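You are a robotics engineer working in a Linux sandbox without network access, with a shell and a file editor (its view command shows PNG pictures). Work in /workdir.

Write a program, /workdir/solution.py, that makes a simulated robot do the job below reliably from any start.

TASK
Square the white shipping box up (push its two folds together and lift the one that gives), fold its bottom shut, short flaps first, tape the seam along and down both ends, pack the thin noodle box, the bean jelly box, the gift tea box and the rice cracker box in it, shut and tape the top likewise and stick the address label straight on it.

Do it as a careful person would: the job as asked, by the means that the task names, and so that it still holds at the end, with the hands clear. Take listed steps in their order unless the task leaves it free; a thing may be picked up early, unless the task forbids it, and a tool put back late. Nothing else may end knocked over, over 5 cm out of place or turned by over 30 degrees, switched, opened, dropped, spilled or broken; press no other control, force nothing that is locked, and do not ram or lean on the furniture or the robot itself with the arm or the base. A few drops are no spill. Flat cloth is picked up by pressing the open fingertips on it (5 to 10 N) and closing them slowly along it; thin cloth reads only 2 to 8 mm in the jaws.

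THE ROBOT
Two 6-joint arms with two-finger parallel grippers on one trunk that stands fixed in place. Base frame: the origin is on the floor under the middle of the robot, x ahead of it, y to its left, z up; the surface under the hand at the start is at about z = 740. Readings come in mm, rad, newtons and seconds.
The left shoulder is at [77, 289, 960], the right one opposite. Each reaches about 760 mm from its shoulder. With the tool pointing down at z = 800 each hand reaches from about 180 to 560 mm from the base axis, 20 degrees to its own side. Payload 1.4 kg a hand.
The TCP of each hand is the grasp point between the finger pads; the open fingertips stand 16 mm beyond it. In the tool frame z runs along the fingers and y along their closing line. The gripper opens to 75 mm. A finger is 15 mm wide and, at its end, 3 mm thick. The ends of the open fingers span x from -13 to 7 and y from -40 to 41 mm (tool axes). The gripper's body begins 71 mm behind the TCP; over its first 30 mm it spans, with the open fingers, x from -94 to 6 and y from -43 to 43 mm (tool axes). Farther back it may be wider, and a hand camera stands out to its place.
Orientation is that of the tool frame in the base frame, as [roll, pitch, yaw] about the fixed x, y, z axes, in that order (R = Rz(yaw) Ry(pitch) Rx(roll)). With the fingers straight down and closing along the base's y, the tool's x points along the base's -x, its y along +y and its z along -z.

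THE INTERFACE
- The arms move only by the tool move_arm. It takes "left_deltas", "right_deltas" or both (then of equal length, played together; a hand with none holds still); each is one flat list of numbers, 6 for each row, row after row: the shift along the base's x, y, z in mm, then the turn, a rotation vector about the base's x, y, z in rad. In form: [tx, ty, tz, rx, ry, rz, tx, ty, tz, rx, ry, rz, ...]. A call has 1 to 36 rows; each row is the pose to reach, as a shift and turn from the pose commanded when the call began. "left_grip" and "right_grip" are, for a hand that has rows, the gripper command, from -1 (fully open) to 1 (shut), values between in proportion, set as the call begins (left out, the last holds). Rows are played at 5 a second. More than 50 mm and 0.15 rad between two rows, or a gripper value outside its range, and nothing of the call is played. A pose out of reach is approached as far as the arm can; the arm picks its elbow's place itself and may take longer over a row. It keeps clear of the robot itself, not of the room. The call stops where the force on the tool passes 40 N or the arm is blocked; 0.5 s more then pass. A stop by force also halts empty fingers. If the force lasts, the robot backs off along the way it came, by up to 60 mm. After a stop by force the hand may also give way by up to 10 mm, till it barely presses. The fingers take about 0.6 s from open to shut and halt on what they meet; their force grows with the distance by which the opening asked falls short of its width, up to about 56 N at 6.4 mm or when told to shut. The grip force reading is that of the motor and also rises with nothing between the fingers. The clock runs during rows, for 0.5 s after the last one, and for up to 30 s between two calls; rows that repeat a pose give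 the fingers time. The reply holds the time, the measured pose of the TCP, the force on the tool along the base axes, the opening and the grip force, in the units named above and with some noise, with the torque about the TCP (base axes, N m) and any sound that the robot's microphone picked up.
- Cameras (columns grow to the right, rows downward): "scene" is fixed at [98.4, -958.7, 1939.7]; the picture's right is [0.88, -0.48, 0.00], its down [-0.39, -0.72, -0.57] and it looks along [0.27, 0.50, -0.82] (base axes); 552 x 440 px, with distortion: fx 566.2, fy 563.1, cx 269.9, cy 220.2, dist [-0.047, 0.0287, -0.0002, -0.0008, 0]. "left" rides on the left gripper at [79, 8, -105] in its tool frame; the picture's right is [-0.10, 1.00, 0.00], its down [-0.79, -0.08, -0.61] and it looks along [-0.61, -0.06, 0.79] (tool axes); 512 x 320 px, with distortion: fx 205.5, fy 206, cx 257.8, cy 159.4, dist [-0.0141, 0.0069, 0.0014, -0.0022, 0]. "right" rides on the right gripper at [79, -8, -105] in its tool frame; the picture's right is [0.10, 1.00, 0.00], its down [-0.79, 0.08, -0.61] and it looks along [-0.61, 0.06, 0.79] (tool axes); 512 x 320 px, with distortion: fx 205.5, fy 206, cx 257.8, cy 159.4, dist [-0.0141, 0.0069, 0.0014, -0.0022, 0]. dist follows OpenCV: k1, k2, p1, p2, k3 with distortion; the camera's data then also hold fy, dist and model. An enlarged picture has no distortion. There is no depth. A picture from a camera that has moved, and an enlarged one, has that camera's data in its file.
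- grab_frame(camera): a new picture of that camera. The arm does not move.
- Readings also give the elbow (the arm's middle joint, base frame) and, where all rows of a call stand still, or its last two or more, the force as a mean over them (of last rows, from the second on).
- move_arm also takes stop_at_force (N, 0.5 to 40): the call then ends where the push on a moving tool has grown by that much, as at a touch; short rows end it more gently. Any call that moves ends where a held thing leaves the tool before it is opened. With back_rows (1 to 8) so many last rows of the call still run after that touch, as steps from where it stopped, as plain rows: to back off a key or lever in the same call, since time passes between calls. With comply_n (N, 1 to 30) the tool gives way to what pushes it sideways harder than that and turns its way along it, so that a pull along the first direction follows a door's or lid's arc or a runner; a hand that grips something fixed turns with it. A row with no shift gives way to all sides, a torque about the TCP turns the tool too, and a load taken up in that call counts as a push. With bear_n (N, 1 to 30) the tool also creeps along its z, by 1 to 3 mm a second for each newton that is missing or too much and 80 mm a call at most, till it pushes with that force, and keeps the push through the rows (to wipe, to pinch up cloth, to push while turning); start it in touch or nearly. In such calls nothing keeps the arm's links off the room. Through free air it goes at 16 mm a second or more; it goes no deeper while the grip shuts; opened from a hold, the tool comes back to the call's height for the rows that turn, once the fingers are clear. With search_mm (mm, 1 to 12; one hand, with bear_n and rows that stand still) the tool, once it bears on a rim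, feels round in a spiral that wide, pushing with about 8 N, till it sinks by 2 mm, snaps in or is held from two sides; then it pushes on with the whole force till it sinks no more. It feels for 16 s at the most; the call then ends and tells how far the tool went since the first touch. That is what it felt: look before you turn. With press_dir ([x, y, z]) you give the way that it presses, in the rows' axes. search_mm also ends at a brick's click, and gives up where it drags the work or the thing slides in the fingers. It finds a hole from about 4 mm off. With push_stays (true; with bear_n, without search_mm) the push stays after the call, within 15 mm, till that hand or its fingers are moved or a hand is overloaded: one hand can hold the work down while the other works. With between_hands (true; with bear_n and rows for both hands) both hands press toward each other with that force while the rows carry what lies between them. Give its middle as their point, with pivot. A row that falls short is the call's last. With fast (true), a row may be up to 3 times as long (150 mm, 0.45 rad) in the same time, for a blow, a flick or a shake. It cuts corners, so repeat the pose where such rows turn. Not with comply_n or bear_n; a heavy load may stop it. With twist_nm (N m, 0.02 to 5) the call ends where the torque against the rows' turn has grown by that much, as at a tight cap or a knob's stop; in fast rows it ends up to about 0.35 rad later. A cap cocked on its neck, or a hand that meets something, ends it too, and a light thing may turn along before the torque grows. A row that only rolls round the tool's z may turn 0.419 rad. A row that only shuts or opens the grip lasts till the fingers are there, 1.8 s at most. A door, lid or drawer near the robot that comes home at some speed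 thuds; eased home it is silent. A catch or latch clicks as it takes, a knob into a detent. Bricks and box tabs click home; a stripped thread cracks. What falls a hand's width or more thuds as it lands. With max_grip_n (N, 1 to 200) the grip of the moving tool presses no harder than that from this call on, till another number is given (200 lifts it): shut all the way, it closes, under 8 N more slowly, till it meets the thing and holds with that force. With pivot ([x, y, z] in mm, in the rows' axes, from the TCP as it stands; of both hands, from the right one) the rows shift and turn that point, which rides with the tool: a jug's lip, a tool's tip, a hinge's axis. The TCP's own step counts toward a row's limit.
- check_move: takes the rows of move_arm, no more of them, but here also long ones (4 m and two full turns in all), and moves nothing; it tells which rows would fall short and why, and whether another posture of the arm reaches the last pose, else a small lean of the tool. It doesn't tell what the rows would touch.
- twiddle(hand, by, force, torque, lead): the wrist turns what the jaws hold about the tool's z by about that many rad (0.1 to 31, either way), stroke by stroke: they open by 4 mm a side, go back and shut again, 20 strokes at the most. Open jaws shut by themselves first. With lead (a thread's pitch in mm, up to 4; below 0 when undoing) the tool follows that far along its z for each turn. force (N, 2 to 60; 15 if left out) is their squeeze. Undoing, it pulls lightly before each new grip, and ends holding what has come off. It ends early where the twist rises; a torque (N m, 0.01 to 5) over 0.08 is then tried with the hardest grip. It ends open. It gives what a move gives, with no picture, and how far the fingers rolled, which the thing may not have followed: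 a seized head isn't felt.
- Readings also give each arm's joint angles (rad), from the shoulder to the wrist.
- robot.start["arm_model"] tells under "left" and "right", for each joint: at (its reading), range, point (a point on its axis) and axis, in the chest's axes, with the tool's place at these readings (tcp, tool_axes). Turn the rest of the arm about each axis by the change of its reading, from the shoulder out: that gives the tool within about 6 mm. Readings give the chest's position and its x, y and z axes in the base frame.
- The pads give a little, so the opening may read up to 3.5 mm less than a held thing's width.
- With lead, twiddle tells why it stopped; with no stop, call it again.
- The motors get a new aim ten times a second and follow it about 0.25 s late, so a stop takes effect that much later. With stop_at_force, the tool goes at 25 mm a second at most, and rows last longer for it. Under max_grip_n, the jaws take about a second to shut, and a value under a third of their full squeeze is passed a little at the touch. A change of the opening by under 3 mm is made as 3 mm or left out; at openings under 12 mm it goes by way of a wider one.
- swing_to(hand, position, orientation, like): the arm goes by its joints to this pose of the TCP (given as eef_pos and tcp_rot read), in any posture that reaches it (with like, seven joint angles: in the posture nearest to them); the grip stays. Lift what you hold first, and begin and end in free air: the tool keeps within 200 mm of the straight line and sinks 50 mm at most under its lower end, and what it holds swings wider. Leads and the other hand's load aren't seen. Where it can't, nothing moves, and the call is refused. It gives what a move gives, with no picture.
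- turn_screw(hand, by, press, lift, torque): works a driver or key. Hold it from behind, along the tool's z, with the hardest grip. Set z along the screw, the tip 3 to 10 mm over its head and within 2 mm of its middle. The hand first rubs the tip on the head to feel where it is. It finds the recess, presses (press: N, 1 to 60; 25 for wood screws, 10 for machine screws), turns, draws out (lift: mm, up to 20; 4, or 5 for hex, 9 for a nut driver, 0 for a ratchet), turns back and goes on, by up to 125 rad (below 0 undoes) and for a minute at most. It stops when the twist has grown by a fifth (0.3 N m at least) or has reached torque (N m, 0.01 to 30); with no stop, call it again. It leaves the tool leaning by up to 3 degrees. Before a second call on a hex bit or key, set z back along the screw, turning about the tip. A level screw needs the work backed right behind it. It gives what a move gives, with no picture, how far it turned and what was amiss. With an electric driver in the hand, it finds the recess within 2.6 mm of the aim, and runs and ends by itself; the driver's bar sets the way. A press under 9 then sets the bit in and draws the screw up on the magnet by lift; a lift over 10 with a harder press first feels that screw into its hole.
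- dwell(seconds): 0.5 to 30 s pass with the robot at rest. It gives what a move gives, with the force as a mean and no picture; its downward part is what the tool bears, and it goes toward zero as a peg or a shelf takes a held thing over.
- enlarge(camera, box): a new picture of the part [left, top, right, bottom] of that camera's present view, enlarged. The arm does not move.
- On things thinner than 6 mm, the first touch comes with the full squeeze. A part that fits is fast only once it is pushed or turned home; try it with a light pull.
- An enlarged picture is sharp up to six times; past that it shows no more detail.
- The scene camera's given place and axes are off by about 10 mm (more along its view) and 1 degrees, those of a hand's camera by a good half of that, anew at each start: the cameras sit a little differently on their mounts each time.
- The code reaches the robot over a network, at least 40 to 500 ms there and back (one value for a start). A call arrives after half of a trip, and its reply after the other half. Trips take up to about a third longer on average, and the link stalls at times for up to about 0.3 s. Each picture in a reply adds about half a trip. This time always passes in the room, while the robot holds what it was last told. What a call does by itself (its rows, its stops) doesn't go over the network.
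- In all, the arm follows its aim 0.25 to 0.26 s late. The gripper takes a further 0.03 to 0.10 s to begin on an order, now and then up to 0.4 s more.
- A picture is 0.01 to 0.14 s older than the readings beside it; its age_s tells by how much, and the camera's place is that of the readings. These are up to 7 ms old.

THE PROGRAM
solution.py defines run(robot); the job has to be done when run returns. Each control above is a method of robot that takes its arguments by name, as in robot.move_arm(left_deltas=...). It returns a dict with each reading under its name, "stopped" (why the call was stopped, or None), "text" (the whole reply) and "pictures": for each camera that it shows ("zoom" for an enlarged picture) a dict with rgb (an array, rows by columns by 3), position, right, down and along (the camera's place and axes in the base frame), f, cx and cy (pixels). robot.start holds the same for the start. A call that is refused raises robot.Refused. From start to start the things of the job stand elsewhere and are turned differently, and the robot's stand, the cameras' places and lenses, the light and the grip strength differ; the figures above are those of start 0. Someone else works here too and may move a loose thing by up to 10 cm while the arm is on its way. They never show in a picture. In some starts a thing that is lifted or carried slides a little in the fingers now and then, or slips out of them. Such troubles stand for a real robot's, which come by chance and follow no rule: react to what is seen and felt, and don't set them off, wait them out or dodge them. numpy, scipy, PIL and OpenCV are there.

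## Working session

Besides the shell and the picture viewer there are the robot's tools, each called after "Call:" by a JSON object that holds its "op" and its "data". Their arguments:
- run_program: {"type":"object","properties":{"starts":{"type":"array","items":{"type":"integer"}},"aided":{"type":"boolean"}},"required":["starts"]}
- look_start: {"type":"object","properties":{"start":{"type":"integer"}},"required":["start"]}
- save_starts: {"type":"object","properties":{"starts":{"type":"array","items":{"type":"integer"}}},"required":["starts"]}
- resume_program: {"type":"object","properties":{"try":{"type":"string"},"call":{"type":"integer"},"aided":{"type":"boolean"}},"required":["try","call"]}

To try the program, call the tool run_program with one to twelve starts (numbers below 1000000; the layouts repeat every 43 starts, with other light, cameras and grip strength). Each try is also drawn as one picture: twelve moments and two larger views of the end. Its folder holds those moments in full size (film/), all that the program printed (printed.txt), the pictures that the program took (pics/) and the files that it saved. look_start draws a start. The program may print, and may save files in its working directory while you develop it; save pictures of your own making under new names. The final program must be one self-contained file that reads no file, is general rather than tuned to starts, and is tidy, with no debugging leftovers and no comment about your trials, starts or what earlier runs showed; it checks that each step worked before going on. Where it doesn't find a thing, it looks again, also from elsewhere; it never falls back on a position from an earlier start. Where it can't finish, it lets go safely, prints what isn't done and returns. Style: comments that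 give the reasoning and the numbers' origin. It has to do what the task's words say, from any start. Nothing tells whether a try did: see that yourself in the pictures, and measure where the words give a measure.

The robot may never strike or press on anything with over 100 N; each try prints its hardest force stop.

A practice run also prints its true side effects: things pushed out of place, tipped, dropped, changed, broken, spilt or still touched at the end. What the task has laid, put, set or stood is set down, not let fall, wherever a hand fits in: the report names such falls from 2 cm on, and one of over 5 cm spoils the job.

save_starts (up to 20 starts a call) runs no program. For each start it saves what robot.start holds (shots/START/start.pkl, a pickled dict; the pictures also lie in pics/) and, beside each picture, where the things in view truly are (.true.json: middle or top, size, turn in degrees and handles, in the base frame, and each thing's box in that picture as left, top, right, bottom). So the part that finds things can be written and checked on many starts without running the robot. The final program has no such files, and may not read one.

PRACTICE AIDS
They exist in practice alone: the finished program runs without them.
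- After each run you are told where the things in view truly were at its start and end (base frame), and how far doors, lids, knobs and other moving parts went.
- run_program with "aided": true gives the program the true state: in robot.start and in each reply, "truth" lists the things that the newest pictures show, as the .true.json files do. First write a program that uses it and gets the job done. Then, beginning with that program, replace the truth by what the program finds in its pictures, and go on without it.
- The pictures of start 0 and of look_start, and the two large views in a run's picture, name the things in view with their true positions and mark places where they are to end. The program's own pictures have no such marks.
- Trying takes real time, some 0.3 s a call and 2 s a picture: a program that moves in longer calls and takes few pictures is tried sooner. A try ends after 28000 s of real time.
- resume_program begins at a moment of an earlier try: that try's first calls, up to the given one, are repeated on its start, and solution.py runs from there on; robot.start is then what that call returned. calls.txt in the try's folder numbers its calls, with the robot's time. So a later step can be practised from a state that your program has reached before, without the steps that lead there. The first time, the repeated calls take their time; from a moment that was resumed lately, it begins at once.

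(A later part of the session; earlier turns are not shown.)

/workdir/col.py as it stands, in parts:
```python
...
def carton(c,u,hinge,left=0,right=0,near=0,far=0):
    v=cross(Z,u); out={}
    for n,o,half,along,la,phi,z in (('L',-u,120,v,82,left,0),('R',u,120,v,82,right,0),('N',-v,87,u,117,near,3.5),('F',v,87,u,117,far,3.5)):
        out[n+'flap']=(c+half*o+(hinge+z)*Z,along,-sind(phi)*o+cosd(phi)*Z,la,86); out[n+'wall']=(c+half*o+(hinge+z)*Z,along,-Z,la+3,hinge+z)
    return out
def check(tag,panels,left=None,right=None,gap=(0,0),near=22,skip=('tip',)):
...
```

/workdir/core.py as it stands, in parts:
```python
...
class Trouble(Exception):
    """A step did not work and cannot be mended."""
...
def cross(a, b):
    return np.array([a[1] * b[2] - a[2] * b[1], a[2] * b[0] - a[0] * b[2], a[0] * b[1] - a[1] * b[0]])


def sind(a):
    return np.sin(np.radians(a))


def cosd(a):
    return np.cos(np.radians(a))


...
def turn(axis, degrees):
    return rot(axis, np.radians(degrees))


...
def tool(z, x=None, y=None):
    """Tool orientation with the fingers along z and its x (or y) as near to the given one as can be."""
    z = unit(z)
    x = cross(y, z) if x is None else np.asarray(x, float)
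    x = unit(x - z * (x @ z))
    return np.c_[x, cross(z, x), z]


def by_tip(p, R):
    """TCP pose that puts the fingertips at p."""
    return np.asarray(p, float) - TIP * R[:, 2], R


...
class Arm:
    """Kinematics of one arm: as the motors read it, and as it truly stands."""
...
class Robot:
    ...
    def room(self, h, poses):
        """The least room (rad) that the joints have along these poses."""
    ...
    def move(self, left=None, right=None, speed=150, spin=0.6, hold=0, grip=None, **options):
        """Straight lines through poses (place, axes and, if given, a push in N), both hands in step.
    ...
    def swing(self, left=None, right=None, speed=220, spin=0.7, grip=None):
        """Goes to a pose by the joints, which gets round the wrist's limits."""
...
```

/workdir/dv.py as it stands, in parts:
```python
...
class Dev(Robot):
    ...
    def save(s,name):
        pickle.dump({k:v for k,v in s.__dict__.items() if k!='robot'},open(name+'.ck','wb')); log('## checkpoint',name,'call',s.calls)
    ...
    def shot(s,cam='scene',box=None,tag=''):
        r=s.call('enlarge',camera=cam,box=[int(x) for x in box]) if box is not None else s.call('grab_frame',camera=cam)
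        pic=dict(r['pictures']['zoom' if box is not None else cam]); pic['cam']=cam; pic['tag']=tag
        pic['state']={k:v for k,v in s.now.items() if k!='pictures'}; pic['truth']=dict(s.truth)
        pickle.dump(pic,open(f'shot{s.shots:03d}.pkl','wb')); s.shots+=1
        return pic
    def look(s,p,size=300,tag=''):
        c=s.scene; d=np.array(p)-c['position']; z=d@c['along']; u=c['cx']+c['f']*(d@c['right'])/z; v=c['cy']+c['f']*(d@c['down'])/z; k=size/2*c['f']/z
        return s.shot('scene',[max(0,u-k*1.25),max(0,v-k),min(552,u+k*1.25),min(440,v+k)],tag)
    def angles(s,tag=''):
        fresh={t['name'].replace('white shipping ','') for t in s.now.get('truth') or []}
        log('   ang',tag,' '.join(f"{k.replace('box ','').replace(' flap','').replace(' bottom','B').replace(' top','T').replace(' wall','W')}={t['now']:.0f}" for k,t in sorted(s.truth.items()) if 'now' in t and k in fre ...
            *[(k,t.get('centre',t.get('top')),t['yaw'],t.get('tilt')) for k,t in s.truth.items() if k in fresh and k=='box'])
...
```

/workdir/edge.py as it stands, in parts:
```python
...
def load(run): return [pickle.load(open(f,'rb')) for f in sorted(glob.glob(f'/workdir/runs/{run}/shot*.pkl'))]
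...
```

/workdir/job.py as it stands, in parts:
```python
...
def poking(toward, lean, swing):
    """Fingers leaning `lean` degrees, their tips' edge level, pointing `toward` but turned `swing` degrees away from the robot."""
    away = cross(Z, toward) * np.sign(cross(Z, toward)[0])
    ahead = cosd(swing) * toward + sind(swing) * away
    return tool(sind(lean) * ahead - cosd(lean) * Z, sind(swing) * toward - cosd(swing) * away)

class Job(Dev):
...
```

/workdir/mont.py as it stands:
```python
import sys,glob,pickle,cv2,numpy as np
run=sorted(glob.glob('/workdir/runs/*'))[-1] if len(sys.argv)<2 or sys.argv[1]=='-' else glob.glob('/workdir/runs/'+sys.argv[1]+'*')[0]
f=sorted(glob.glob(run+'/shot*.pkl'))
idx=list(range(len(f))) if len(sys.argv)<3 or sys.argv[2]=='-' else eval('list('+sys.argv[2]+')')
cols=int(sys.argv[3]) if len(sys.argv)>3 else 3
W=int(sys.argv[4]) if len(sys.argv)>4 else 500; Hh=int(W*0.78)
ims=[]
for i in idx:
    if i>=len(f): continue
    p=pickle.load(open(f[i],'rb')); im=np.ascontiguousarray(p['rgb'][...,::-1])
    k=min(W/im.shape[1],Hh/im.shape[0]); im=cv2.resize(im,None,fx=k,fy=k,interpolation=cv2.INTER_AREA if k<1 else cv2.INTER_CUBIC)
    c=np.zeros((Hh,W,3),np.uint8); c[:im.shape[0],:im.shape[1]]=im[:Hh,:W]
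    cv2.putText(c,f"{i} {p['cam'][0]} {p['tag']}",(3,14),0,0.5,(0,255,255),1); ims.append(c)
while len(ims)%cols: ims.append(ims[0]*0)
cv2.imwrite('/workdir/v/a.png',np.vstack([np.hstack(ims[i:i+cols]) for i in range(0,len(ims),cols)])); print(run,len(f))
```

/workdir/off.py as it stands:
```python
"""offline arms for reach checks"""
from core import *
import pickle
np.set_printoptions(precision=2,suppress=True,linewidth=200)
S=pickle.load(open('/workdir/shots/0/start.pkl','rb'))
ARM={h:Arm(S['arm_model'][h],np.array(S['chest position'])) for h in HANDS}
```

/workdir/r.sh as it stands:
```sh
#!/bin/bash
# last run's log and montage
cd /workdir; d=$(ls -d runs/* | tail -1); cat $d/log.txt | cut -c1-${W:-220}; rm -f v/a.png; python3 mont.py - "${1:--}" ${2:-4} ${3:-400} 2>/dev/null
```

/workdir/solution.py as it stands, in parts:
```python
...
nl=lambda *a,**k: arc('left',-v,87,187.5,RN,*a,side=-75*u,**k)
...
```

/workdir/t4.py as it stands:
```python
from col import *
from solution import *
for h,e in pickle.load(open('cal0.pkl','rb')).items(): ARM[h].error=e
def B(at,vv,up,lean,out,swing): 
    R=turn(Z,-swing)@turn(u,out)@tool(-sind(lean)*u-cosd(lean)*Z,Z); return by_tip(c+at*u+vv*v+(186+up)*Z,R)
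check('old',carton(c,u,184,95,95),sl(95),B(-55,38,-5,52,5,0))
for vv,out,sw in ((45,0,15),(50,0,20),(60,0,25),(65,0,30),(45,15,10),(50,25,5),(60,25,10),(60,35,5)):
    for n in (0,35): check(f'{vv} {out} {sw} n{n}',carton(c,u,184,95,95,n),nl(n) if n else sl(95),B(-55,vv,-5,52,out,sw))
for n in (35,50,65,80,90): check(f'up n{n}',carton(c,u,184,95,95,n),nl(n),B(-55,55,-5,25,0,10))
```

```bash
cd /workdir && python3 - <<'E'
s=open('t4.py').read()
s=s[:s.index("check('old'")]+'''
for vv,out,sw in ((30,0,0),(30,10,0),(40,10,5),(40,10,10),(40,20,0),(45,15,10),(40,0,10),(45,5,15)):
    for n in (0,50): check(f'{vv} {out} {sw} n{n}',carton(c,u,184,95,95,n),nl(n) if n else None,B(-55,vv,-5,38,out,sw))
for n in (50,65,80,90): check(f'up n{n}',carton(c,u,184,95,95,n),nl(n),B(-55,45,-5,38,5,10))
'''
open('t4.py','w').write(s)
E
python3 t4.py | sed 's/l room [0-9.]*//; s/finger-[LR]flap -\?[0-9]*//g'
```

```text
30 0 0 n0 | r room 0.52   link4-Fflap -12 plate-Fwall 15
30 0 0 n50 |  finger-Nflap 5 | r room 0.52   plate-Nflap 7 link4-Fflap -12 plate-Fwall 15 | tip/finger 67
30 10 0 n0 | r room 0.64   j5-Fflap -3 plate-Fwall 21
30 10 0 n50 |  finger-Nflap 5 | r room 0.64   plate-Nflap -5 j5-Fflap -3 plate-Fwall 21 | tip/finger 64
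40 10 5 n0 | r room 0.52   j5-Fflap 2 plate-Fwall 22
40 10 5 n50 |  finger-Nflap 5 | r room 0.52   plate-Nflap -0 j5-Fflap 2 plate-Fwall 22 | plate/camera 65
40 10 10 n0 | r room 0.40   j5-Fflap 14
40 10 10 n50 |  finger-Nflap 5 | r room 0.40   plate-Nflap -4 j5-Fflap 14 | tip/finger 62
40 20 0 n0 | r room 0.64  plate-Rflap -5 j5-Fflap 8 finger-Fwall 19
40 20 0 n50 |  finger-Nflap 5 | r room 0.64  plate-Rflap -5 plate-Nflap -3 j5-Fflap 8 finger-Fwall 19 | plate/camera 58
45 15 10 n0 | r room 0.40   j5-Fflap 20
45 15 10 n50 |  finger-Nflap 5 | r room 0.40   plate-Nflap -5 j5-Fflap 20 | plate/camera 57
40 0 10 n0 | r room 0.41   j5-Fflap -6
40 0 10 n50 |  finger-Nflap 5 | r room 0.41   plate-Nflap 4 j5-Fflap -6 | tip/finger 68
45 5 15 n0 | r room 0.28   j5-Fflap 12
45 5 15 n50 |  finger-Nflap 5 | r room 0.28   plate-Nflap 0 j5-Fflap 12 | tip/plate 62
up n50 |  finger-Nflap 5 | r room 0.40   plate-Nflap 5 j5-Fflap 1 | tip/finger 68
up n65 |  finger-Nflap 9 | r room 0.40   plate-Nflap -9 j5-Fflap 1 | tip/finger 59
up n80 |  finger-Nflap 11 | r room 0.40   plate-Nflap -9 j5-Fflap 1 | tip/finger 53
up n90 |   finger-Lwall 21 finger-Nflap 12 | r room 0.40   plate-Nflap -3 j5-Fflap 1 | tip/finger 52
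```

```bash
cd /workdir && cat > solution.py <<'E'
import sys; sys.path.insert(0,'/workdir')
from job import *
c=vec(373.5,-274.5,740); u=turn(Z,-94)[:,0]; v=cross(Z,u)
def arc(out,half,hinge,R,phi,push=0,off=0,side=0*Z,r=68):
    d=-sind(phi)*out+cosd(phi)*Z; o=cosd(phi)*out+sind(phi)*Z
    return (*by_tip(c+half*out+hinge*Z+side+r*d+(off+np.interp(phi,[0,70,90],[10,8,5]))*o,R),-push*o)
def RB(lean,out,swing): return turn(Z,-swing)@turn(u,out)@tool(-sind(lean)*u-cosd(lean)*Z,Z)
RL=tool(-Z+np.tan(np.radians(52))*u+np.tan(np.radians(10))*v,-Z)
sl=lambda *a,**k: arc(-u,120,184,RL,*a,side=-20*v,r=66,**k)
sr=lambda *a,**k: arc(u,120,184,RB(28,22,0),*a,side=40*v,**k)
bar=lambda at,up,push,R=RB(37,14,9): (*by_tip(c+at*u+42*v+(186+up)*Z,R),-push*Z)
RN=poking(u,44,20); RF=poking(-u,25,50)
nl=lambda *a,**k: arc(-v,87,187.5,RN,*a,side=-75*u,**k)
fr=lambda *a,**k: arc(v,87,187.5,RF,*a,side=30*u,**k)
back=lambda off: by_tip(c-(124+off)*u+30*v+150*Z,RL)
def run(robot):
    b=Job(robot,'/workdir/runs/037_start0/short.ck')
    def rep(tag,look=True):
        b.shot(); b.angles(tag); b.rep('')
        if look: b.look(c+184*Z,450,tag)
        if np.linalg.norm(vec(*b.truth['box']['centre'][:2])-(c-87*v)[:2])>30: raise Trouble('moved')
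    b.swing(left=back(45),right=sr(15,0,30)[:2]); b.move(left=back(-2),speed=50)
    W=[(15,0),(27,1.5),(40,2),(60,2.5)]
    b.move(right=[sr(*w) for w in W]+[bar(50,18,3,RB(30,20,3)),bar(48,-4,3.5,RB(30,20,3))],speed=50)
    b.move(left=[back(25),sl(0,0,28)]); b.move(left=[sl(*w) for w in W+[(78,3),(95,3.5)]],speed=50); rep('fold')
    b.move(right=[bar(35,18,2.5),bar(-55,18,2.5)],speed=50); b.arm['right'].works_at=vec(-50,0,-18)
    b.move(right=bar(-55,-7,4),speed=50); rep('bar')
    b.move(left=[sl(70,0,5),sl(50,0,70)],right=bar(-55,-7,7),speed=80); rep('left off')
    b.move(left=[nl(0,0,30,r=125),nl(0,0,30)]); b.move(left=[nl(*w) for w in ((0,0),(15,1.5),(30,2.5),(40,3))],speed=50); rep('near')
    b.arm['right'].works_at=TIP*Z; b.move(right=bar(-55,-7,4,RB(10,12,5))); rep('up')
    b.move(left=[nl(60,4),nl(75,5),nl(90,9)],speed=50); rep('near 90')
    b.move(right=[bar(-55,20,0,RB(10,12,5)),bar(-20,110,0,RB(20,20,5))],speed=100)
    b.swing(right=fr(0,0,25,r=120)[:2]); b.move(right=fr(0,0,25)); b.move(right=[fr(*w) for w in ((0,0),(15,1.5),(30,2.5),(50,3.5),(70,5),(90,8))],speed=50); rep('far'); b.save('both')
E
cat > t4.py <<'E'
from col import *
from solution import *
for h,e in pickle.load(open('cal0.pkl','rb')).items(): ARM[h].error=e
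check('a',carton(c,u,184,0,60),back(0),sr(60))
check('b',carton(c,u,184,95,95),sl(95),bar(48,-4,0,RB(30,20,3)))
check('c',carton(c,u,184,95,80),sl(95),bar(35,18,0))
check('d',carton(c,u,184,95,95),sl(95),bar(-55,-7,0))
check('d2',carton(c,u,184,95,95),sl(50,0,70),bar(-55,-7,0))
for n in (40,60,75,90): check('e',carton(c,u,184,95,90,n),nl(n),bar(-55,-7,0,RB(10,12,5)))
check('f',carton(c,u,184,90,90,90),nl(90),bar(-20,110,0,RB(20,20,5)))
for n in (0,45,90): check('g',carton(c,u,184,90,90,90,n),nl(90),fr(n))
E
python3 t4.py
```

```text
a | l room 0.99 finger-Lflap -3 finger-Lwall 5 | r room 0.54 | finger/tip 181
b | l room 1.11 finger-Lflap 11 plate-Nflap 13 | r room 0.74 finger-Rflap 4 finger-Rwall 7 | finger/camera 77
c | l room 1.11 finger-Lflap 11 plate-Nflap 13 | r room 0.62 finger-Rflap 10 finger-Rwall 19 | finger/camera 94
d | l room 1.11 finger-Lflap 11 plate-Nflap 13 | r room 0.42 finger-Lflap 7 finger-Rflap -3 j5-Fflap 19 | plate/camera 11
d2 | l room 0.90 | r room 0.42 finger-Lflap 7 finger-Rflap -3 j5-Fflap 19 | tip/camera 64
e | l room 0.79 finger-Nflap 2 | r room 0.28 finger-Lflap 17 plate-Nflap 7 plate-Fflap 21 | plate/camera -0
e | l room 0.81 finger-Nflap 8 | r room 0.28 finger-Lflap 17 plate-Nflap 5 plate-Fflap 21 | plate/camera -8
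e | l room 0.82 finger-Nflap 11 | r room 0.28 finger-Lflap 17 finger-Nflap 9 plate-Fflap 21 | plate/camera 1
e | l room 0.82 finger-Lflap 17 finger-Lwall 21 finger-Nflap 12 | r room 0.28 finger-Lflap 17 plate-Fflap 21 | plate/camera 18
f | l room 0.82 finger-Lflap 16 finger-Lwall 21 finger-Nflap 12 | r room 0.45 | j5/camera 97
g | l room 0.82 finger-Lflap 16 finger-Lwall 21 finger-Nflap 12 | r room 0.43 finger-Fflap -2 | plate/camera 127
g | l room 0.82 finger-Lflap 16 finger-Lwall 21 finger-Nflap 12 finger-Fflap 4 | r room 0.52 finger-Fflap 8 | plate/camera 117
g | l room 0.82 finger-Lflap 16 finger-Lwall 21 finger-Nflap 12 finger-Fflap 14 | r room 0.72 finger-Nflap 19 finger-Fflap 19 | plate/camera 103
```

```bash
cd /workdir && sed -i 's/RB(10,12,5)/RB(19,6,2)/g; s/side=-75\*u/side=-92*u/; s/np.radians(52))\*u+np.tan(np.radians(10))/np.radians(60))*u+np.tan(np.radians(8))/; s/side=-20\*v,r=66/side=-25*v,r=60/; s/RN=poking(u,44,20)/RN=poking(u,50,20)/' solution.py t4.py && python3 t4.py
```

```text
a | l room 0.85 finger-Lflap 9 finger-Lwall 9 | r room 0.54 | tip/tip 195
b | l room 0.99 finger-Lflap 8 finger-Lwall 21 plate-Nflap 12 | r room 0.74 finger-Rflap 4 finger-Rwall 7 | finger/camera 98
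c | l room 0.99 finger-Lflap 8 finger-Lwall 21 plate-Nflap 12 | r room 0.62 finger-Rflap 10 finger-Rwall 19 | tip/tip 110
d | l room 0.99 finger-Lflap 8 finger-Lwall 21 plate-Nflap 12 | r room 0.42 finger-Lflap 7 finger-Rflap -3 j5-Fflap 19 | finger/camera 26
d2 | l room 0.91 | r room 0.42 finger-Lflap 7 finger-Rflap -3 j5-Fflap 19 | tip/camera 72
e | l room 0.78 finger-Nflap 3 | r room 0.42 finger-Lflap 15 finger-Rflap 21 plate-Nflap 19 plate-Fflap 11 | finger/camera 50
e | l room 0.80 finger-Nflap 7 | r room 0.42 finger-Lflap 15 finger-Rflap 21 plate-Nflap 0 plate-Fflap 11 | plate/camera 47
e | l room 0.81 finger-Nflap 10 | r room 0.42 finger-Lflap 15 finger-Rflap 21 finger-Nflap 11 plate-Fflap 11 | plate/camera 51
e | l room 0.82 finger-Lflap 13 finger-Lwall 13 finger-Nflap 10 | r room 0.42 finger-Lflap 15 finger-Rflap 21 finger-Nflap 20 plate-Fflap 11 | tip/finger 59
f | l room 0.82 finger-Lflap 13 finger-Lwall 13 finger-Nflap 10 | r room 0.45 | finger/tip 123
g | l room 0.82 finger-Lflap 13 finger-Lwall 13 finger-Nflap 10 | r room 0.43 finger-Fflap -2 | plate/camera 150
g | l room 0.82 finger-Lflap 13 finger-Lwall 13 finger-Nflap 10 finger-Fflap 17 | r room 0.52 finger-Fflap 8 | tip/tip 139
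g | l room 0.82 finger-Lflap 13 finger-Lwall 13 finger-Nflap 10 finger-Fflap 13 | r room 0.72 finger-Nflap 19 finger-Fflap 19 | tip/tip 121
```

Call:
{"op": "resume_program", "data": {"try": "037_start0", "call": 72, "aided": true}}

```text
start 0: the program crashed; ended at 135 s after 7 calls; force stops 0; side effects: gift carton left is still touched; gift carton right bottom is still touched; picture: runs/043_start0/film.png
truly, at the start (base frame, mm): white shipping box middle [407.0, -203.0, 742.0], turned -99.0 degrees; thin noodle box middle [559.0, 148.0, 754.0], turned -15.0 degrees; white shipping box inside top [363.0, -196.0, 828.0], turned -99.0 degrees; bean jelly box middle [393.0, -26.0, 755.0], turned -8.0 degrees; gift tea box middle [407.0, 55.0, 760.0], turned -1.0 degrees; rice cracker box middle [396.0, 154.0, 760.0], turned -90.0 degrees; address label middle [597.0, -10.0, 815.0], turned -67.0 degrees; white shipping box left bottom flap middle [324.0, -154.0, 749.0], turned to 0.0 degrees (shut 90.0, open 0.0); white shipping box front bottom flap middle [315.0, -188.0, 742.0], turned to 0.0 degrees (shut 90.0, open 0.0); white shipping box left wall middle [413.0, -168.0, 749.0], turned to 2.0 degrees (shut 90.0, open 0.0); white shipping box back bottom flap middle [287.0, -355.0, 752.0], turned to 0.0 degrees (shut 90.0, open 0.0); white shipping box back wall middle [380.0, -371.0, 752.0], turned to 178.0 degrees (shut 90.0, open 0.0); white shipping box left top flap middle [502.0, -183.0, 749.0], turned to 0.0 degrees (shut 90.0, open 0.0); white shipping box front top flap middle [500.0, -218.0, 742.0], turned to 0.0 degrees (shut 90.0, open 0.0); white shipping box right bottom flap middle [285.0, -391.0, 745.0], turned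 to -0.0 degrees (shut 90.0, open 0.0); white shipping box right wall middle [374.0, -405.0, 745.0], turned to 2.0 degrees (shut 90.0, open 0.0)
truly, at the end (base frame, mm): white shipping box middle [287.0, -347.0, 876.0], turned -78.0 degrees; thin noodle box middle [559.0, 148.0, 754.0], turned -15.0 degrees; white shipping box inside top [372.0, -329.0, 921.0], turned -78.0 degrees; bean jelly box middle [393.0, -26.0, 755.0], turned -8.0 degrees; gift tea box middle [407.0, 55.0, 760.0], turned -1.0 degrees; rice cracker box middle [396.0, 154.0, 760.0], turned -90.0 degrees; address label middle [597.0, -10.0, 815.0], turned -67.0 degrees; white shipping box left bottom flap middle [349.0, -217.0, 965.0], turned to 14.2 degrees (shut 90.0, open 0.0); white shipping box left wall middle [347.0, -207.0, 876.0], turned to 91.9 degrees (shut 90.0, open 0.0); white shipping box right bottom flap middle [386.0, -404.0, 922.0], turned to 91.1 degrees (shut 90.0, open 0.0); white shipping box back bottom flap middle [457.0, -306.0, 970.0], turned to -1.4 degrees (shut 90.0, open 0.0); white shipping box back wall middle [456.0, -306.0, 876.0], turned to 88.1 degrees (shut 90.0, open 0.0); white shipping box right wall middle [397.0, -446.0, 876.0], turned to 91.9 degrees (shut 90.0, open 0.0); white shipping box front bottom flap middle [286.0, -347.0, 970.0], turned to -1.4 degrees (shut 90.0, open 0.0); white shipping box left top flap middle [347.0, -208.0, 787.0], turned to 1.2 degrees (shut 90.0, open 0.0); white shipping box back top flap middle [455.0, -306.0, 783.0], turned to 1.4 degrees (shut 90.0, open 0.0)
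truly, parts that move: white shipping box left bottom flap turns from 90 (shut) to 0 (open) degrees: 0 at the start, 0 to 14.2 on the way, 14.2 at the end; white shipping box front bottom flap turns from 90 (shut) to 0 (open) degrees: 0 at the start, -1.4 to 0 on the way, -1.4 at the end; white shipping box left wall turns from 90 (shut) to 0 (open) degrees: 2 at the start, 2 to 91.9 on the way, 91.9 at the end; white shipping box back bottom flap turns from 90 (shut) to 0 (open) degrees: 0 at the start, -1.5 to 0 on the way, -1.4 at the end; white shipping box back wall turns from 90 (shut) to 0 (open) degrees: 178 at the start, 88.1 to 178 on the way, 88.1 at the end; white shipping box left top flap turns from 90 (shut) to 0 (open) degrees: 0 at the start, 0 to 1.3 on the way, 1.2 at the end; white shipping box front top flap turns from 90 (shut) to 0 (open) degrees: 0 at the start, 0 to 1.6 on the way, 0.8 at the end; white shipping box right bottom flap turns from 90 (shut) to 0 (open) degrees: -0 at the start, -0 to 95.2 on the way, 91.1 at the end
Traceback (most recent call last):
  File "solution.py", line 25, in run
    b.move(left=[back(25),sl(0,0,28)]); b.move(left=[sl(*w) for w in W+[(78,3),(95,3.5)]],speed=50); rep('fold')
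                                                                                                     ~~~^^^^^^^^
  File "solution.py", line 21, in rep
    if np.linalg.norm(vec(*b.truth['box']['centre'][:2])-(c-87*v)[:2])>30: raise Trouble('moved')
                                                                           ^^^^^^^^^^^^^^^^^^^^^^
core.Trouble: moved
```

```bash
cd /workdir && ./r.sh "[3,5,7,9,11,13]" 3 450
```

```text
   ang fold backB=-1 backT=1 backW=88 frontB=-1 leftB=14 leftT=1 leftW=92 rightB=91 rightT=-0 rightW=92 ('box', [287.0, -347.0, 876.0], -78.0, 90)
 t=134.5 l tip=[ 349.4 -201.2  915.5] e=[-3.1 11.5 -7.6] er=[2.8 2.2 0.4] F=[-0.6  1.9  5.2] g=0.0
 t=134.5 r tip=[ 413.1 -331.4  919.5] e=[ 1.  -5.8 -2.4] er=[-1.3 -0.4 -0.4] F=[ 0.2 -2.1  2.1] g=0.0
```

View /workdir/v/a.png

```text
The path /workdir/v/a.png does not exist. Please provide a valid path.
```

```bash
cd /workdir
cat > solution.py <<'E'
import sys; sys.path.insert(0,'/workdir')
from job import *
c=vec(373.5,-274.5,740); u=turn(Z,-94)[:,0]; v=cross(Z,u)
def arc(out,half,hinge,R,phi,push=0,off=0,side=0*Z,r=None):
    r=r or np.interp(phi,[0,45,90,130],[74,70,62,72])
    d=-sind(phi)*out+cosd(phi)*Z; o=cosd(phi)*out+sind(phi)*Z
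    return (*by_tip(c+half*out+hinge*Z+side+r*d+(off+np.interp(phi,[0,70,90],[12,8,5]))*o,R),-push*o)
def RB(lean,out,swing): return turn(Z,-swing)@turn(u,out)@tool(-sind(lean)*u-cosd(lean)*Z,Z)
RL=tool(-Z+np.tan(np.radians(42))*u+np.tan(np.radians(15))*v,-u-0.45*v)
RR=tool(-Z-np.tan(np.radians(20))*u+np.tan(np.radians(22))*v,u-0.45*v)
sl=lambda *a,**k: arc(-u,120,184,RL,*a,side=30*v,**k)
sr=lambda *a,**k: arc(u,120,184,RR,*a,side=38*v,**k)
bar=lambda at,up,push,R=RB(37,14,9): (*by_tip(c+at*u+42*v+(186+up)*Z,R),-push*Z)
RN=poking(u,50,20); RF=poking(-u,25,50)
nl=lambda *a,**k: arc(-v,87,187.5,RN,*a,side=-85*u,**k)
fr=lambda *a,**k: arc(v,87,187.5,RF,*a,side=30*u,**k)
backl=lambda off,up=0: by_tip(c-(125+off)*u+34*v+(160+up)*Z,poking(u,42,15))
backr=lambda off,up=0: by_tip(c+(125+off)*u+34*v+(160+up)*Z,poking(-u,32,30))
def run(robot):
    b=Job(robot,'/workdir/runs/037_start0/short.ck')
    def rep(tag,look=True):
        b.shot(); b.angles(tag); b.rep('')
        if look: b.look(c+184*Z,450,tag)
        if np.linalg.norm(vec(*b.truth['box']['centre'][:2])-(c-87*v)[:2])>30: raise Trouble('moved')
    W=[(15,0),(27,2),(45,3),(65,3.5),(90,3.5),(110,3.5),(128,3.5)]; B=[(110,1.5),(90,0),(65,0),(30,0,35)]
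    b.swing(left=sl(0,0,30)[:2],right=backr(40)); b.move(right=backr(-1),speed=50)
    b.move(left=[sl(*w) for w in W],speed=50); rep('left'); b.move(left=[sl(*w) for w in B],speed=80)
    b.move(left=backl(35),right=backr(40)); b.move(left=backl(-1),right=sr(0,0,35),speed=50)
    b.move(right=[sr(*w) for w in W],speed=50); rep('right'); b.move(right=[sr(*w) for w in B[:3]+[(60,0,70)]],speed=80)
    b.move(left=backl(50,60)); b.swing(right=bar(-55,100,0,RB(25,18,5))[:2]); b.move(right=bar(-55,45,0)); b.arm['right'].works_at=vec(-50,0,-18)
    b.move(right=[bar(-55,20,3),bar(-55,-8,7)],speed=50); rep('bar')
    b.move(left=[nl(0,0,30,r=125),nl(0,0,30)]); b.move(left=[nl(*w) for w in ((0,0),(15,2),(30,3),(42,3.5))],speed=50); rep('near')
    b.arm['right'].works_at=TIP*Z; b.move(right=bar(-55,-7,4,RB(19,6,2))); rep('up')
    b.move(left=[nl(60,5),nl(75,6),nl(90,13)],speed=50); rep('near 90')
    b.move(right=[bar(-55,20,0,RB(19,6,2)),bar(-20,110,0,RB(20,20,5))],speed=100)
    b.swing(right=fr(0,0,25,r=120)[:2]); b.move(right=fr(0,0,25)); b.move(right=[fr(*w) for w in ((0,0),(15,2),(30,3),(50,4.5),(70,6),(90,10))],speed=50); rep('far'); b.save('both')
E
cat > t4.py <<'E'
from col import *
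from solution import *
for h,e in pickle.load(open('cal0.pkl','rb')).items(): ARM[h].error=e
for n in (0,45,90,128): check('a',carton(c,u,184,n,0),sl(n),backr(0))
for n in (0,45,90,128): check('b',carton(c,u,184,70,n),backl(0),sr(n))
check('c',carton(c,u,184,70,70),backl(50,60),bar(-55,100,0,RB(25,18,5)))
check('c',carton(c,u,184,70,70),sl(30,0,35),sr(0,0,35))
E
python3 t4.py
```

```text
a | l room 0.65 finger-Lflap 19 | r room 0.52 finger-Rflap 4 finger-Rwall 4 camera-Nflap 12 | tip/plate 262
a | l room -0.01 [0.9, 1.1, 0.2, 1.1, 1.3, -0.2] | r room 0.52 finger-Rflap 4 finger-Rwall 4 camera-Nflap 12 | tip/finger 207
a | l room 0.52 finger-Lflap 15 plate-Fflap 17 | r room 0.52 finger-Rflap 4 finger-Rwall 4 camera-Nflap 12 | finger/plate 170
a | l room 0.81 finger-Lflap -2 finger-Lwall 1 plate-Fflap -0 | r room 0.52 finger-Rflap 4 finger-Rwall 4 camera-Nflap 12 | finger/plate 167
b | l room 1.04 finger-Lflap 9 finger-Lwall 9 | r room 0.38 finger-Rflap 10 | plate/finger 234
b | l room 1.04 finger-Lflap 9 finger-Lwall 9 | r room 0.53 finger-Rflap 20 | plate/finger 177
b | l room 1.04 finger-Lflap 9 finger-Lwall 9 | r room 0.76 finger-Rflap 19 | plate/finger 142
b | l room 1.04 finger-Lflap 9 finger-Lwall 9 | r room 0.84 finger-Rflap 9 plate-Fflap 15 | finger/finger 132
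c | l room 0.87 | r room 0.41 | finger/tip 130
c | l room 0.55 | r room 0.32 | finger/finger 195
```

Call:
{"op": "resume_program", "data": {"try": "037_start0", "call": 72, "aided": true}}

```text
start 0: the program crashed; ended at 123 s after 2 calls; force stops 0; side effects: gift carton right is still touched; picture: runs/044_start0/film.png
truly, at the start (base frame, mm): white shipping box middle [407.0, -203.0, 742.0], turned -99.0 degrees; thin noodle box middle [559.0, 148.0, 754.0], turned -15.0 degrees; white shipping box inside top [363.0, -196.0, 828.0], turned -99.0 degrees; bean jelly box middle [393.0, -26.0, 755.0], turned -8.0 degrees; gift tea box middle [407.0, 55.0, 760.0], turned -1.0 degrees; rice cracker box middle [396.0, 154.0, 760.0], turned -90.0 degrees; address label middle [597.0, -10.0, 815.0], turned -67.0 degrees; white shipping box left bottom flap middle [324.0, -154.0, 749.0], turned to 0.0 degrees (shut 90.0, open 0.0); white shipping box front bottom flap middle [315.0, -188.0, 742.0], turned to 0.0 degrees (shut 90.0, open 0.0); white shipping box left wall middle [413.0, -168.0, 749.0], turned to 2.0 degrees (shut 90.0, open 0.0); white shipping box back bottom flap middle [287.0, -355.0, 752.0], turned to 0.0 degrees (shut 90.0, open 0.0); white shipping box back wall middle [380.0, -371.0, 752.0], turned to 178.0 degrees (shut 90.0, open 0.0); white shipping box left top flap middle [502.0, -183.0, 749.0], turned to 0.0 degrees (shut 90.0, open 0.0); white shipping box front top flap middle [500.0, -218.0, 742.0], turned to 0.0 degrees (shut 90.0, open 0.0); white shipping box right bottom flap middle [285.0, -391.0, 745.0], turned to -0.0 degrees (shut 90.0, open 0.0); white shipping box right wall middle [374.0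, -405.0, 745.0], turned to 2.0 degrees (shut 90.0, open 0.0)
truly, at the end (base frame, mm): white shipping box middle [288.0, -261.0, 876.0], turned -93.0 degrees; thin noodle box middle [559.0, 148.0, 754.0], turned -15.0 degrees; gift tea box middle [407.0, 55.0, 760.0], turned -1.0 degrees; rice cracker box middle [396.0, 154.0, 760.0], turned -90.0 degrees; address label middle [597.0, -10.0, 815.0], turned -67.0 degrees; white shipping box right wall middle [367.0, -394.0, 876.0], turned to 85.9 degrees (shut 90.0, open 0.0); white shipping box right bottom flap middle [369.0, -373.0, 961.0], turned to 28.8 degrees (shut 90.0, open 0.0); white shipping box left bottom flap middle [380.0, -161.0, 965.0], turned to 14.1 degrees (shut 90.0, open 0.0); white shipping box right top flap middle [366.0, -394.0, 787.0], turned to -0.0 degrees (shut 90.0, open 0.0); white shipping box left wall middle [381.0, -150.0, 876.0], turned to 85.9 degrees (shut 90.0, open 0.0); white shipping box back wall middle [460.0, -283.0, 876.0], turned to 94.1 degrees (shut 90.0, open 0.0); white shipping box back bottom flap middle [461.0, -283.0, 970.0], turned to -1.5 degrees (shut 90.0, open 0.0); white shipping box front bottom flap middle [286.0, -261.0, 970.0], turned to -1.4 degrees (shut 90.0, open 0.0); white shipping box back top flap middle [460.0, -283.0, 783.0], turned to -0.5 degrees (shut 90.0, open 0.0); white shipping box front top flap middle [289.0, -261.0, 783.0], turned to 1.5 degrees (shut 90.0, open 0.0); white shipping box left top flap middle [381.0, -151.0, 787.0], turned to 1.3 degrees (shut 90.0, open 0.0)
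truly, parts that move: white shipping box left bottom flap turns from 90 (shut) to 0 (open) degrees: 0 at the start, 0 to 14.1 on the way, 14.1 at the end; white shipping box front bottom flap turns from 90 (shut) to 0 (open) degrees: 0 at the start, -1.4 to 0 on the way, -1.4 at the end; white shipping box left wall turns from 90 (shut) to 0 (open) degrees: 2 at the start, 2 to 85.9 on the way, 85.9 at the end; white shipping box back bottom flap turns from 90 (shut) to 0 (open) degrees: 0 at the start, -1.5 to 0 on the way, -1.5 at the end; white shipping box back wall turns from 90 (shut) to 0 (open) degrees: 178 at the start, 94.1 to 178 on the way, 94.1 at the end; white shipping box left top flap turns from 90 (shut) to 0 (open) degrees: 0 at the start, 0 to 1.3 on the way, 1.3 at the end; white shipping box front top flap turns from 90 (shut) to 0 (open) degrees: 0 at the start, 0 to 1.6 on the way, 1.5 at the end; white shipping box right bottom flap turns from 90 (shut) to 0 (open) degrees: -0 at the start, -0 to 28.8 on the way, 28.8 at the end
Traceback (most recent call last):
  File "solution.py", line 27, in run
    b.move(left=[sl(*w) for w in W],speed=50); rep('left'); b.move(left=[sl(*w) for w in B],speed=80)
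    ~~~~~~^^^^^^^^^^^^^^^^^^^^^^^^^^^^^^^^^^^
  File "/workdir/core.py", line 295, in move
    q = self.reach(h, between(w[k], w[k + 1], s), tracks[h][-1][0])
  File "/workdir/core.py", line 255, in reach
    raise Trouble(f'the {h} hand cannot reach {np.round(pose[0])} ({room:.2f}, {np.round(q, 2).tolist()})')
core.Trouble: the left hand cannot reach [ 405. -207.  948.] (-0.06, [0.91, 1.3, -0.03, 1.13, 1.27, -0.18])
```

```bash
cd /workdir && ./r.sh "[3,5,7,9,11,13]" 3 450
```

```text
cat: runs/044_start0/log.txt: No such file or directory
```

```bash
cd /workdir && cat > dry.py <<'E'
"""runs solution.py with perfectly following arms (reach check only)"""
import sys,os,numpy as np,traceback
os.chdir('/tmp'); sys.path.insert(0,'/workdir')
import core,dv,pickle
worst={}
def play(s,tracks,grip=None,**o):
    for h,t in tracks.items():
        s.aim[h],s.push[h]=t[-1]; q=np.zeros(7); q[core.Arm.JOINTS]=t[-1][0]; s.now[h+'_joint angles']=q
        r=s.arm[h].range; Q=np.array([x[0] for x in t]); room=np.minimum(Q-r[:,0],r[:,1]-Q).min(0)
        if room.min()<0.08: print('tight',h,'joint',room.argmin()+1,round(room.min(),2),'line',[f.lineno for f in traceback.extract_stack() if f.filename.endswith('solution.py')])
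def call(s,name,**a): return s.now
dv.Dev.play=play; dv.Dev.call=call; dv.Dev.shot=lambda *a,**k:None; dv.Dev.save=lambda *a:None; dv._log[0]=open('/dev/null','w')
class R: start=pickle.load(open(f'/workdir/shots/{sys.argv[1] if len(sys.argv)>1 else 0}/start.pkl','rb'))
import solution
try: solution.run(R()); print('dry ok')
except Exception as e: print(''.join(traceback.format_exc().split('\n',1)[1:])[-900:])
E
sed -i 's/np.radians(42))\*u+np.tan(np.radians(15))/np.radians(44))*u+np.tan(np.radians(22))/; s/side=30\*v,\*\*k/side=25*v,**k/' solution.py; python3 dry.py; python3 t4.py | head -4
```

```text
dry ok
a | l room 0.87 finger-Lflap 18 | r room 0.52 finger-Rflap 4 finger-Rwall 4 camera-Nflap 12 | plate/upper 258
a | l room 0.78 | r room 0.52 finger-Rflap 4 finger-Rwall 4 camera-Nflap 12 | tip/finger 206
a | l room 0.89 finger-Lflap 15 | r room 0.52 finger-Rflap 4 finger-Rwall 4 camera-Nflap 12 | finger/plate 172
a | l room 1.06 finger-Lflap -2 finger-Lwall -0 plate-Fflap 19 | r room 0.52 finger-Rflap 4 finger-Rwall 4 camera-Nflap 12 | finger/plate 169
```

Call:
{"op": "resume_program", "data": {"try": "037_start0", "call": 72, "aided": true}}

```text
start 0: the program crashed; ended at 160 s after 18 calls; force stops 0; side effects: gift carton left bottom is still touched; gift carton right bottom is still touched; picture: runs/045_start0/film.png
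truly, at the start (base frame, mm): white shipping box middle [407.0, -203.0, 742.0], turned -99.0 degrees; thin noodle box middle [559.0, 148.0, 754.0], turned -15.0 degrees; white shipping box inside top [363.0, -196.0, 828.0], turned -99.0 degrees; bean jelly box middle [393.0, -26.0, 755.0], turned -8.0 degrees; gift tea box middle [407.0, 55.0, 760.0], turned -1.0 degrees; rice cracker box middle [396.0, 154.0, 760.0], turned -90.0 degrees; address label middle [597.0, -10.0, 815.0], turned -67.0 degrees; white shipping box left bottom flap middle [324.0, -154.0, 749.0], turned to 0.0 degrees (shut 90.0, open 0.0); white shipping box front bottom flap middle [315.0, -188.0, 742.0], turned to 0.0 degrees (shut 90.0, open 0.0); white shipping box left wall middle [413.0, -168.0, 749.0], turned to 2.0 degrees (shut 90.0, open 0.0); white shipping box back bottom flap middle [287.0, -355.0, 752.0], turned to 0.0 degrees (shut 90.0, open 0.0); white shipping box back wall middle [380.0, -371.0, 752.0], turned to 178.0 degrees (shut 90.0, open 0.0); white shipping box left top flap middle [502.0, -183.0, 749.0], turned to 0.0 degrees (shut 90.0, open 0.0); white shipping box front top flap middle [500.0, -218.0, 742.0], turned to 0.0 degrees (shut 90.0, open 0.0); white shipping box right bottom flap middle [285.0, -391.0, 745.0], turned to -0.0 degrees (shut 90.0, open 0.0); white shipping box right wall middle [374.0, -405.0, 745.0], turned to 2.0 degrees (shut 90.0, open 0.0)
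truly, at the end (base frame, mm): white shipping box middle [291.0, -303.0, 876.0], turned -98.0 degrees; thin noodle box middle [559.0, 148.0, 754.0], turned -15.0 degrees; bean jelly box middle [393.0, -26.0, 755.0], turned -8.0 degrees; gift tea box middle [407.0, 55.0, 760.0], turned -1.0 degrees; rice cracker box middle [396.0, 154.0, 760.0], turned -90.0 degrees; address label middle [597.0, -10.0, 815.0], turned -67.0 degrees; white shipping box left bottom flap middle [388.0, -235.0, 905.0], turned to 115.1 degrees (shut 90.0, open 0.0); white shipping box left wall middle [395.0, -196.0, 876.0], turned to 89.0 degrees (shut 90.0, open 0.0); white shipping box back bottom flap middle [464.0, -331.0, 970.0], turned to -1.5 degrees (shut 90.0, open 0.0); white shipping box back wall middle [463.0, -331.0, 876.0], turned to 91.0 degrees (shut 90.0, open 0.0); white shipping box left top flap middle [394.0, -197.0, 787.0], turned to 1.2 degrees (shut 90.0, open 0.0); white shipping box front bottom flap middle [290.0, -303.0, 970.0], turned to -1.4 degrees (shut 90.0, open 0.0); white shipping box right bottom flap middle [366.0, -398.0, 939.0], turned to 68.6 degrees (shut 90.0, open 0.0); white shipping box back top flap middle [462.0, -331.0, 783.0], turned to 1.5 degrees (shut 90.0, open 0.0); white shipping box front top flap middle [292.0, -303.0, 783.0], turned to 0.6 degrees (shut 90.0, open 0.0); white shipping box right wall middle [360.0, -438.0, 876.0], turned to 89.0 degrees (shut 90.0, open 0.0)
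truly, parts that move: white shipping box left bottom flap turns from 90 (shut) to 0 (open) degrees: 0 at the start, 0 to 130.8 on the way, 115.1 at the end; white shipping box front bottom flap turns from 90 (shut) to 0 (open) degrees: 0 at the start, -1.5 to 0 on the way, -1.4 at the end; white shipping box left wall turns from 90 (shut) to 0 (open) degrees: 2 at the start, 2 to 89 on the way, 89 at the end; white shipping box back bottom flap turns from 90 (shut) to 0 (open) degrees: 0 at the start, -1.5 to 0 on the way, -1.5 at the end; white shipping box back wall turns from 90 (shut) to 0 (open) degrees: 178 at the start, 91 to 178 on the way, 91 at the end; white shipping box left top flap turns from 90 (shut) to 0 (open) degrees: 0 at the start, 0 to 1.3 on the way, 1.2 at the end; white shipping box front top flap turns from 90 (shut) to 0 (open) degrees: 0 at the start, 0 to 1.6 on the way, 0.6 at the end; white shipping box right bottom flap turns from 90 (shut) to 0 (open) degrees: -0 at the start, -0 to 105.8 on the way, 68.6 at the end
Traceback (most recent call last):
  File "solution.py", line 31, in run
    b.move(right=[bar(-55,20,3),bar(-55,-8,7)],speed=50); rep('bar')
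                                                          ~~~^^^^^^^
  File "solution.py", line 24, in rep
    if np.linalg.norm(vec(*b.truth['box']['centre'][:2])-(c-87*v)[:2])>30: raise Trouble('moved')
                                                                           ^^^^^^^^^^^^^^^^^^^^^^
core.Trouble: moved
```

```bash
cd /workdir; ./r.sh "[3,5,7,9,11,13]" 3 450
```

```text
   ang left backB=-2 backT=1 backW=92 frontB=-2 leftB=131 leftT=1 leftW=88 rightB=29 rightT=-0 rightW=88 ('box', [289.0, -265.0, 876.0], -94.0, 90)
 t=128.5 l tip=[ 405.3 -211.7  881.1] e=[ 2.6  3.9 -2.7] er=[0.6 0.3 0.6] F=[ 2.  -3.7  1.9] g=0.0
 t=128.5 r tip=[ 399.5 -403.6  897.9] e=[ 0.8 -3.1 -2.1] er=[-0.4 -0.1  0.1] F=[ 1.5 -1.9  0.4] g=0.0
   ang right backB=-2 backT=1 backW=92 frontB=-2 leftB=70 leftT=1 leftW=88 rightB=106 rightT=-0 rightW=88 ('box', [292.0, -296.0, 876.0], -99.0, 90)
 t=145.4 l tip=[ 417.4 -150.6  902.4] e=[1.3 2.5 2.4] er=[-0.2 -0.4 -0.1] F=[-1.2  2.3  0.3] g=0.0
 t=145.4 r tip=[ 404.  -341.8  880.1] e=[-2.8 -4.  -3.6] er=[-0.8  1.3 -0.7] F=[-1.5  0.9  1.3] g=0.0
   ang bar backB=-2 backT=2 backW=91 frontB=-1 frontT=1 leftB=115 leftT=1 leftW=89 rightB=69 rightT=-0 rightW=89 ('box', [291.0, -303.0, 876.0], -98.0, 90)
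 t=159.5 l tip=[ 418.9 -104.9  955. ] e=[-0.6 -2.7 -5. ] er=[ 0.1  0.3 -0.1] F=[ 0.8 -1.7 -1.2] g=0.0
 t=159.5 r tip=[ 415.2 -221.3  915.5] e=[-3.7  1.2 -2.5] er=[ 0.1  1.1 -0.4] F=[-0.5 -0.6  5.7] g=0.0
/workdir/runs/045_start0 6
```

View /workdir/v/a.png

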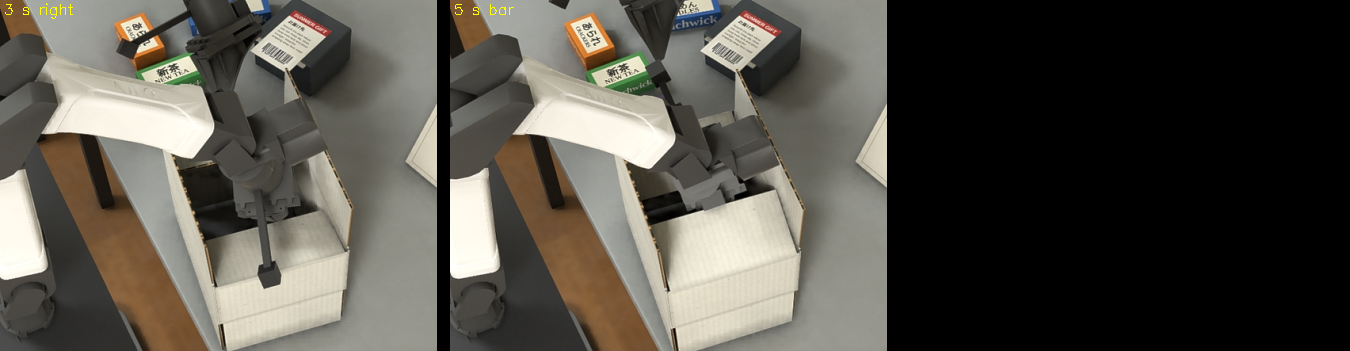

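```bash
cd /workdir && python3 - <<'E'
s=open('solution.py').read()
a=s.index("    W=[(15,0)"); e=s.index("    b.move(left=[nl(0,0,30,r=125)")
s=s[:a]+'''    W=[(15,0),(27,2),(45,3),(65,3.5),(80,3.5),(96,3.5)]
    b.swing(left=sl(0,0,30)[:2],right=backr(40)); b.move(right=backr(-1),speed=50)
    b.move(left=[sl(*w) for w in W],speed=50); b.move(left=[sl(70,0),sl(45,0,10),sl(10,0,35)],speed=80)
    b.move(left=backl(35),right=backr(35)); b.move(left=backl(-1),right=sr(0,0,30),speed=50)
    b.move(right=[sr(*w) for w in W],speed=50); rep('right')
    b.move(left=[backl(30),sl(10,0,35),sl(45,0,8)]); b.move(left=[sl(*w) for w in W[3:]],speed=50); rep('fold')
    b.move(right=[bar(40,12,3,RB(30,18,4)),bar(-10,12,3,RB(32,16,7)),bar(-55,12,3)],speed=50); b.arm['right'].works_at=vec(-50,0,-18)
    b.move(right=bar(-55,-8,4),speed=50); rep('bar')
    b.move(left=[sl(70,0,5),sl(40,0,60)],right=bar(-55,-8,7),speed=80); rep('left off')
'''+s[e:]
s=s.replace("RL=tool(-Z+np.tan(np.radians(44))*u+np.tan(np.radians(22))*v,-u-0.45*v)","RL=tool(-Z+np.tan(np.radians(57))*u+np.tan(np.radians(8))*v,-Z)")
s=s.replace("sl=lambda *a,**k: arc(-u,120,184,RL,*a,side=25*v,**k)","sl=lambda phi,*a: arc(-u,120,184,RL,phi,*a,side=-20*v,r=np.interp(phi,[45,90],[72,55]))")
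s=s.replace("arc(u,120,184,RR,*a,side=38*v,**k)","arc(u,120,184,RB(28,22,0),*a,side=40*v,r=70)")
s=s.replace("by_tip(c-(125+off)*u+34*v+(160+up)*Z,poking(u,42,15))","by_tip(c-(125+off)*u+38*v+(150+up)*Z,RL)").replace("by_tip(c+(125+off)*u+34*v+(160+up)*Z,poking(-u,32,30))","by_tip(c+(126+off)*u-20*v+(168+up)*Z,RB(36,22,0))")
open('solution.py','w').write(s)
E
python3 dry.py; cat > t4.py <<'E'
from col import *
from solution import *
for h,e in pickle.load(open('cal0.pkl','rb')).items(): ARM[h].error=e
for n in (0,45,96): check('a',carton(c,u,184,n,0),sl(n),backr(0))
for n in (0,45,96): check('b',carton(c,u,184,50,n),backl(0),sr(n))
for B in (bar(40,12,3,RB(30,18,4)),bar(-10,12,3,RB(32,16,7)),bar(-55,12,3),bar(-55,-8,3)): check('c',carton(c,u,184,96,96),sl(96),B)
E
python3 t4.py
```

```text
dry ok
a | l room 0.94 | r room 0.46 finger-Rflap 13 finger-Rwall 13 | finger/camera 261
a | l room 1.00 | r room 0.46 finger-Rflap 13 finger-Rwall 13 | finger/camera 204
a | l room 1.02 finger-Lflap 8 finger-Lwall 22 plate-Nflap 17 | r room 0.46 finger-Rflap 13 finger-Rwall 13 | tip/tip 184
b | l room 0.88 finger-Lflap 9 finger-Lwall 9 | r room 0.27 finger-Rflap 16 | finger/tip 254
b | l room 0.88 finger-Lflap 9 finger-Lwall 9 | r room 0.46 | finger/tip 201
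b | l room 0.88 finger-Lflap 9 finger-Lwall 9 | r room 0.75 finger-Rflap 5 finger-Rwall 8 | finger/camera 164
c | l room 1.02 finger-Lflap 8 finger-Lwall 22 plate-Nflap 17 | r room 0.67 finger-Rflap 22 | finger/camera 96
c | l room 1.02 finger-Lflap 8 finger-Lwall 22 plate-Nflap 17 | r room 0.59 finger-Rflap 12 finger-Rwall 21 | finger/camera 60
c | l room 1.02 finger-Lflap 8 finger-Lwall 22 plate-Nflap 17 | r room 0.42 finger-Rflap 8 | plate/camera 40
c | l room 1.02 finger-Lflap 8 finger-Lwall 22 plate-Nflap 17 | r room 0.42 finger-Lflap 8 finger-Rflap -3 j5-Fflap 18 | finger/camera 25
```

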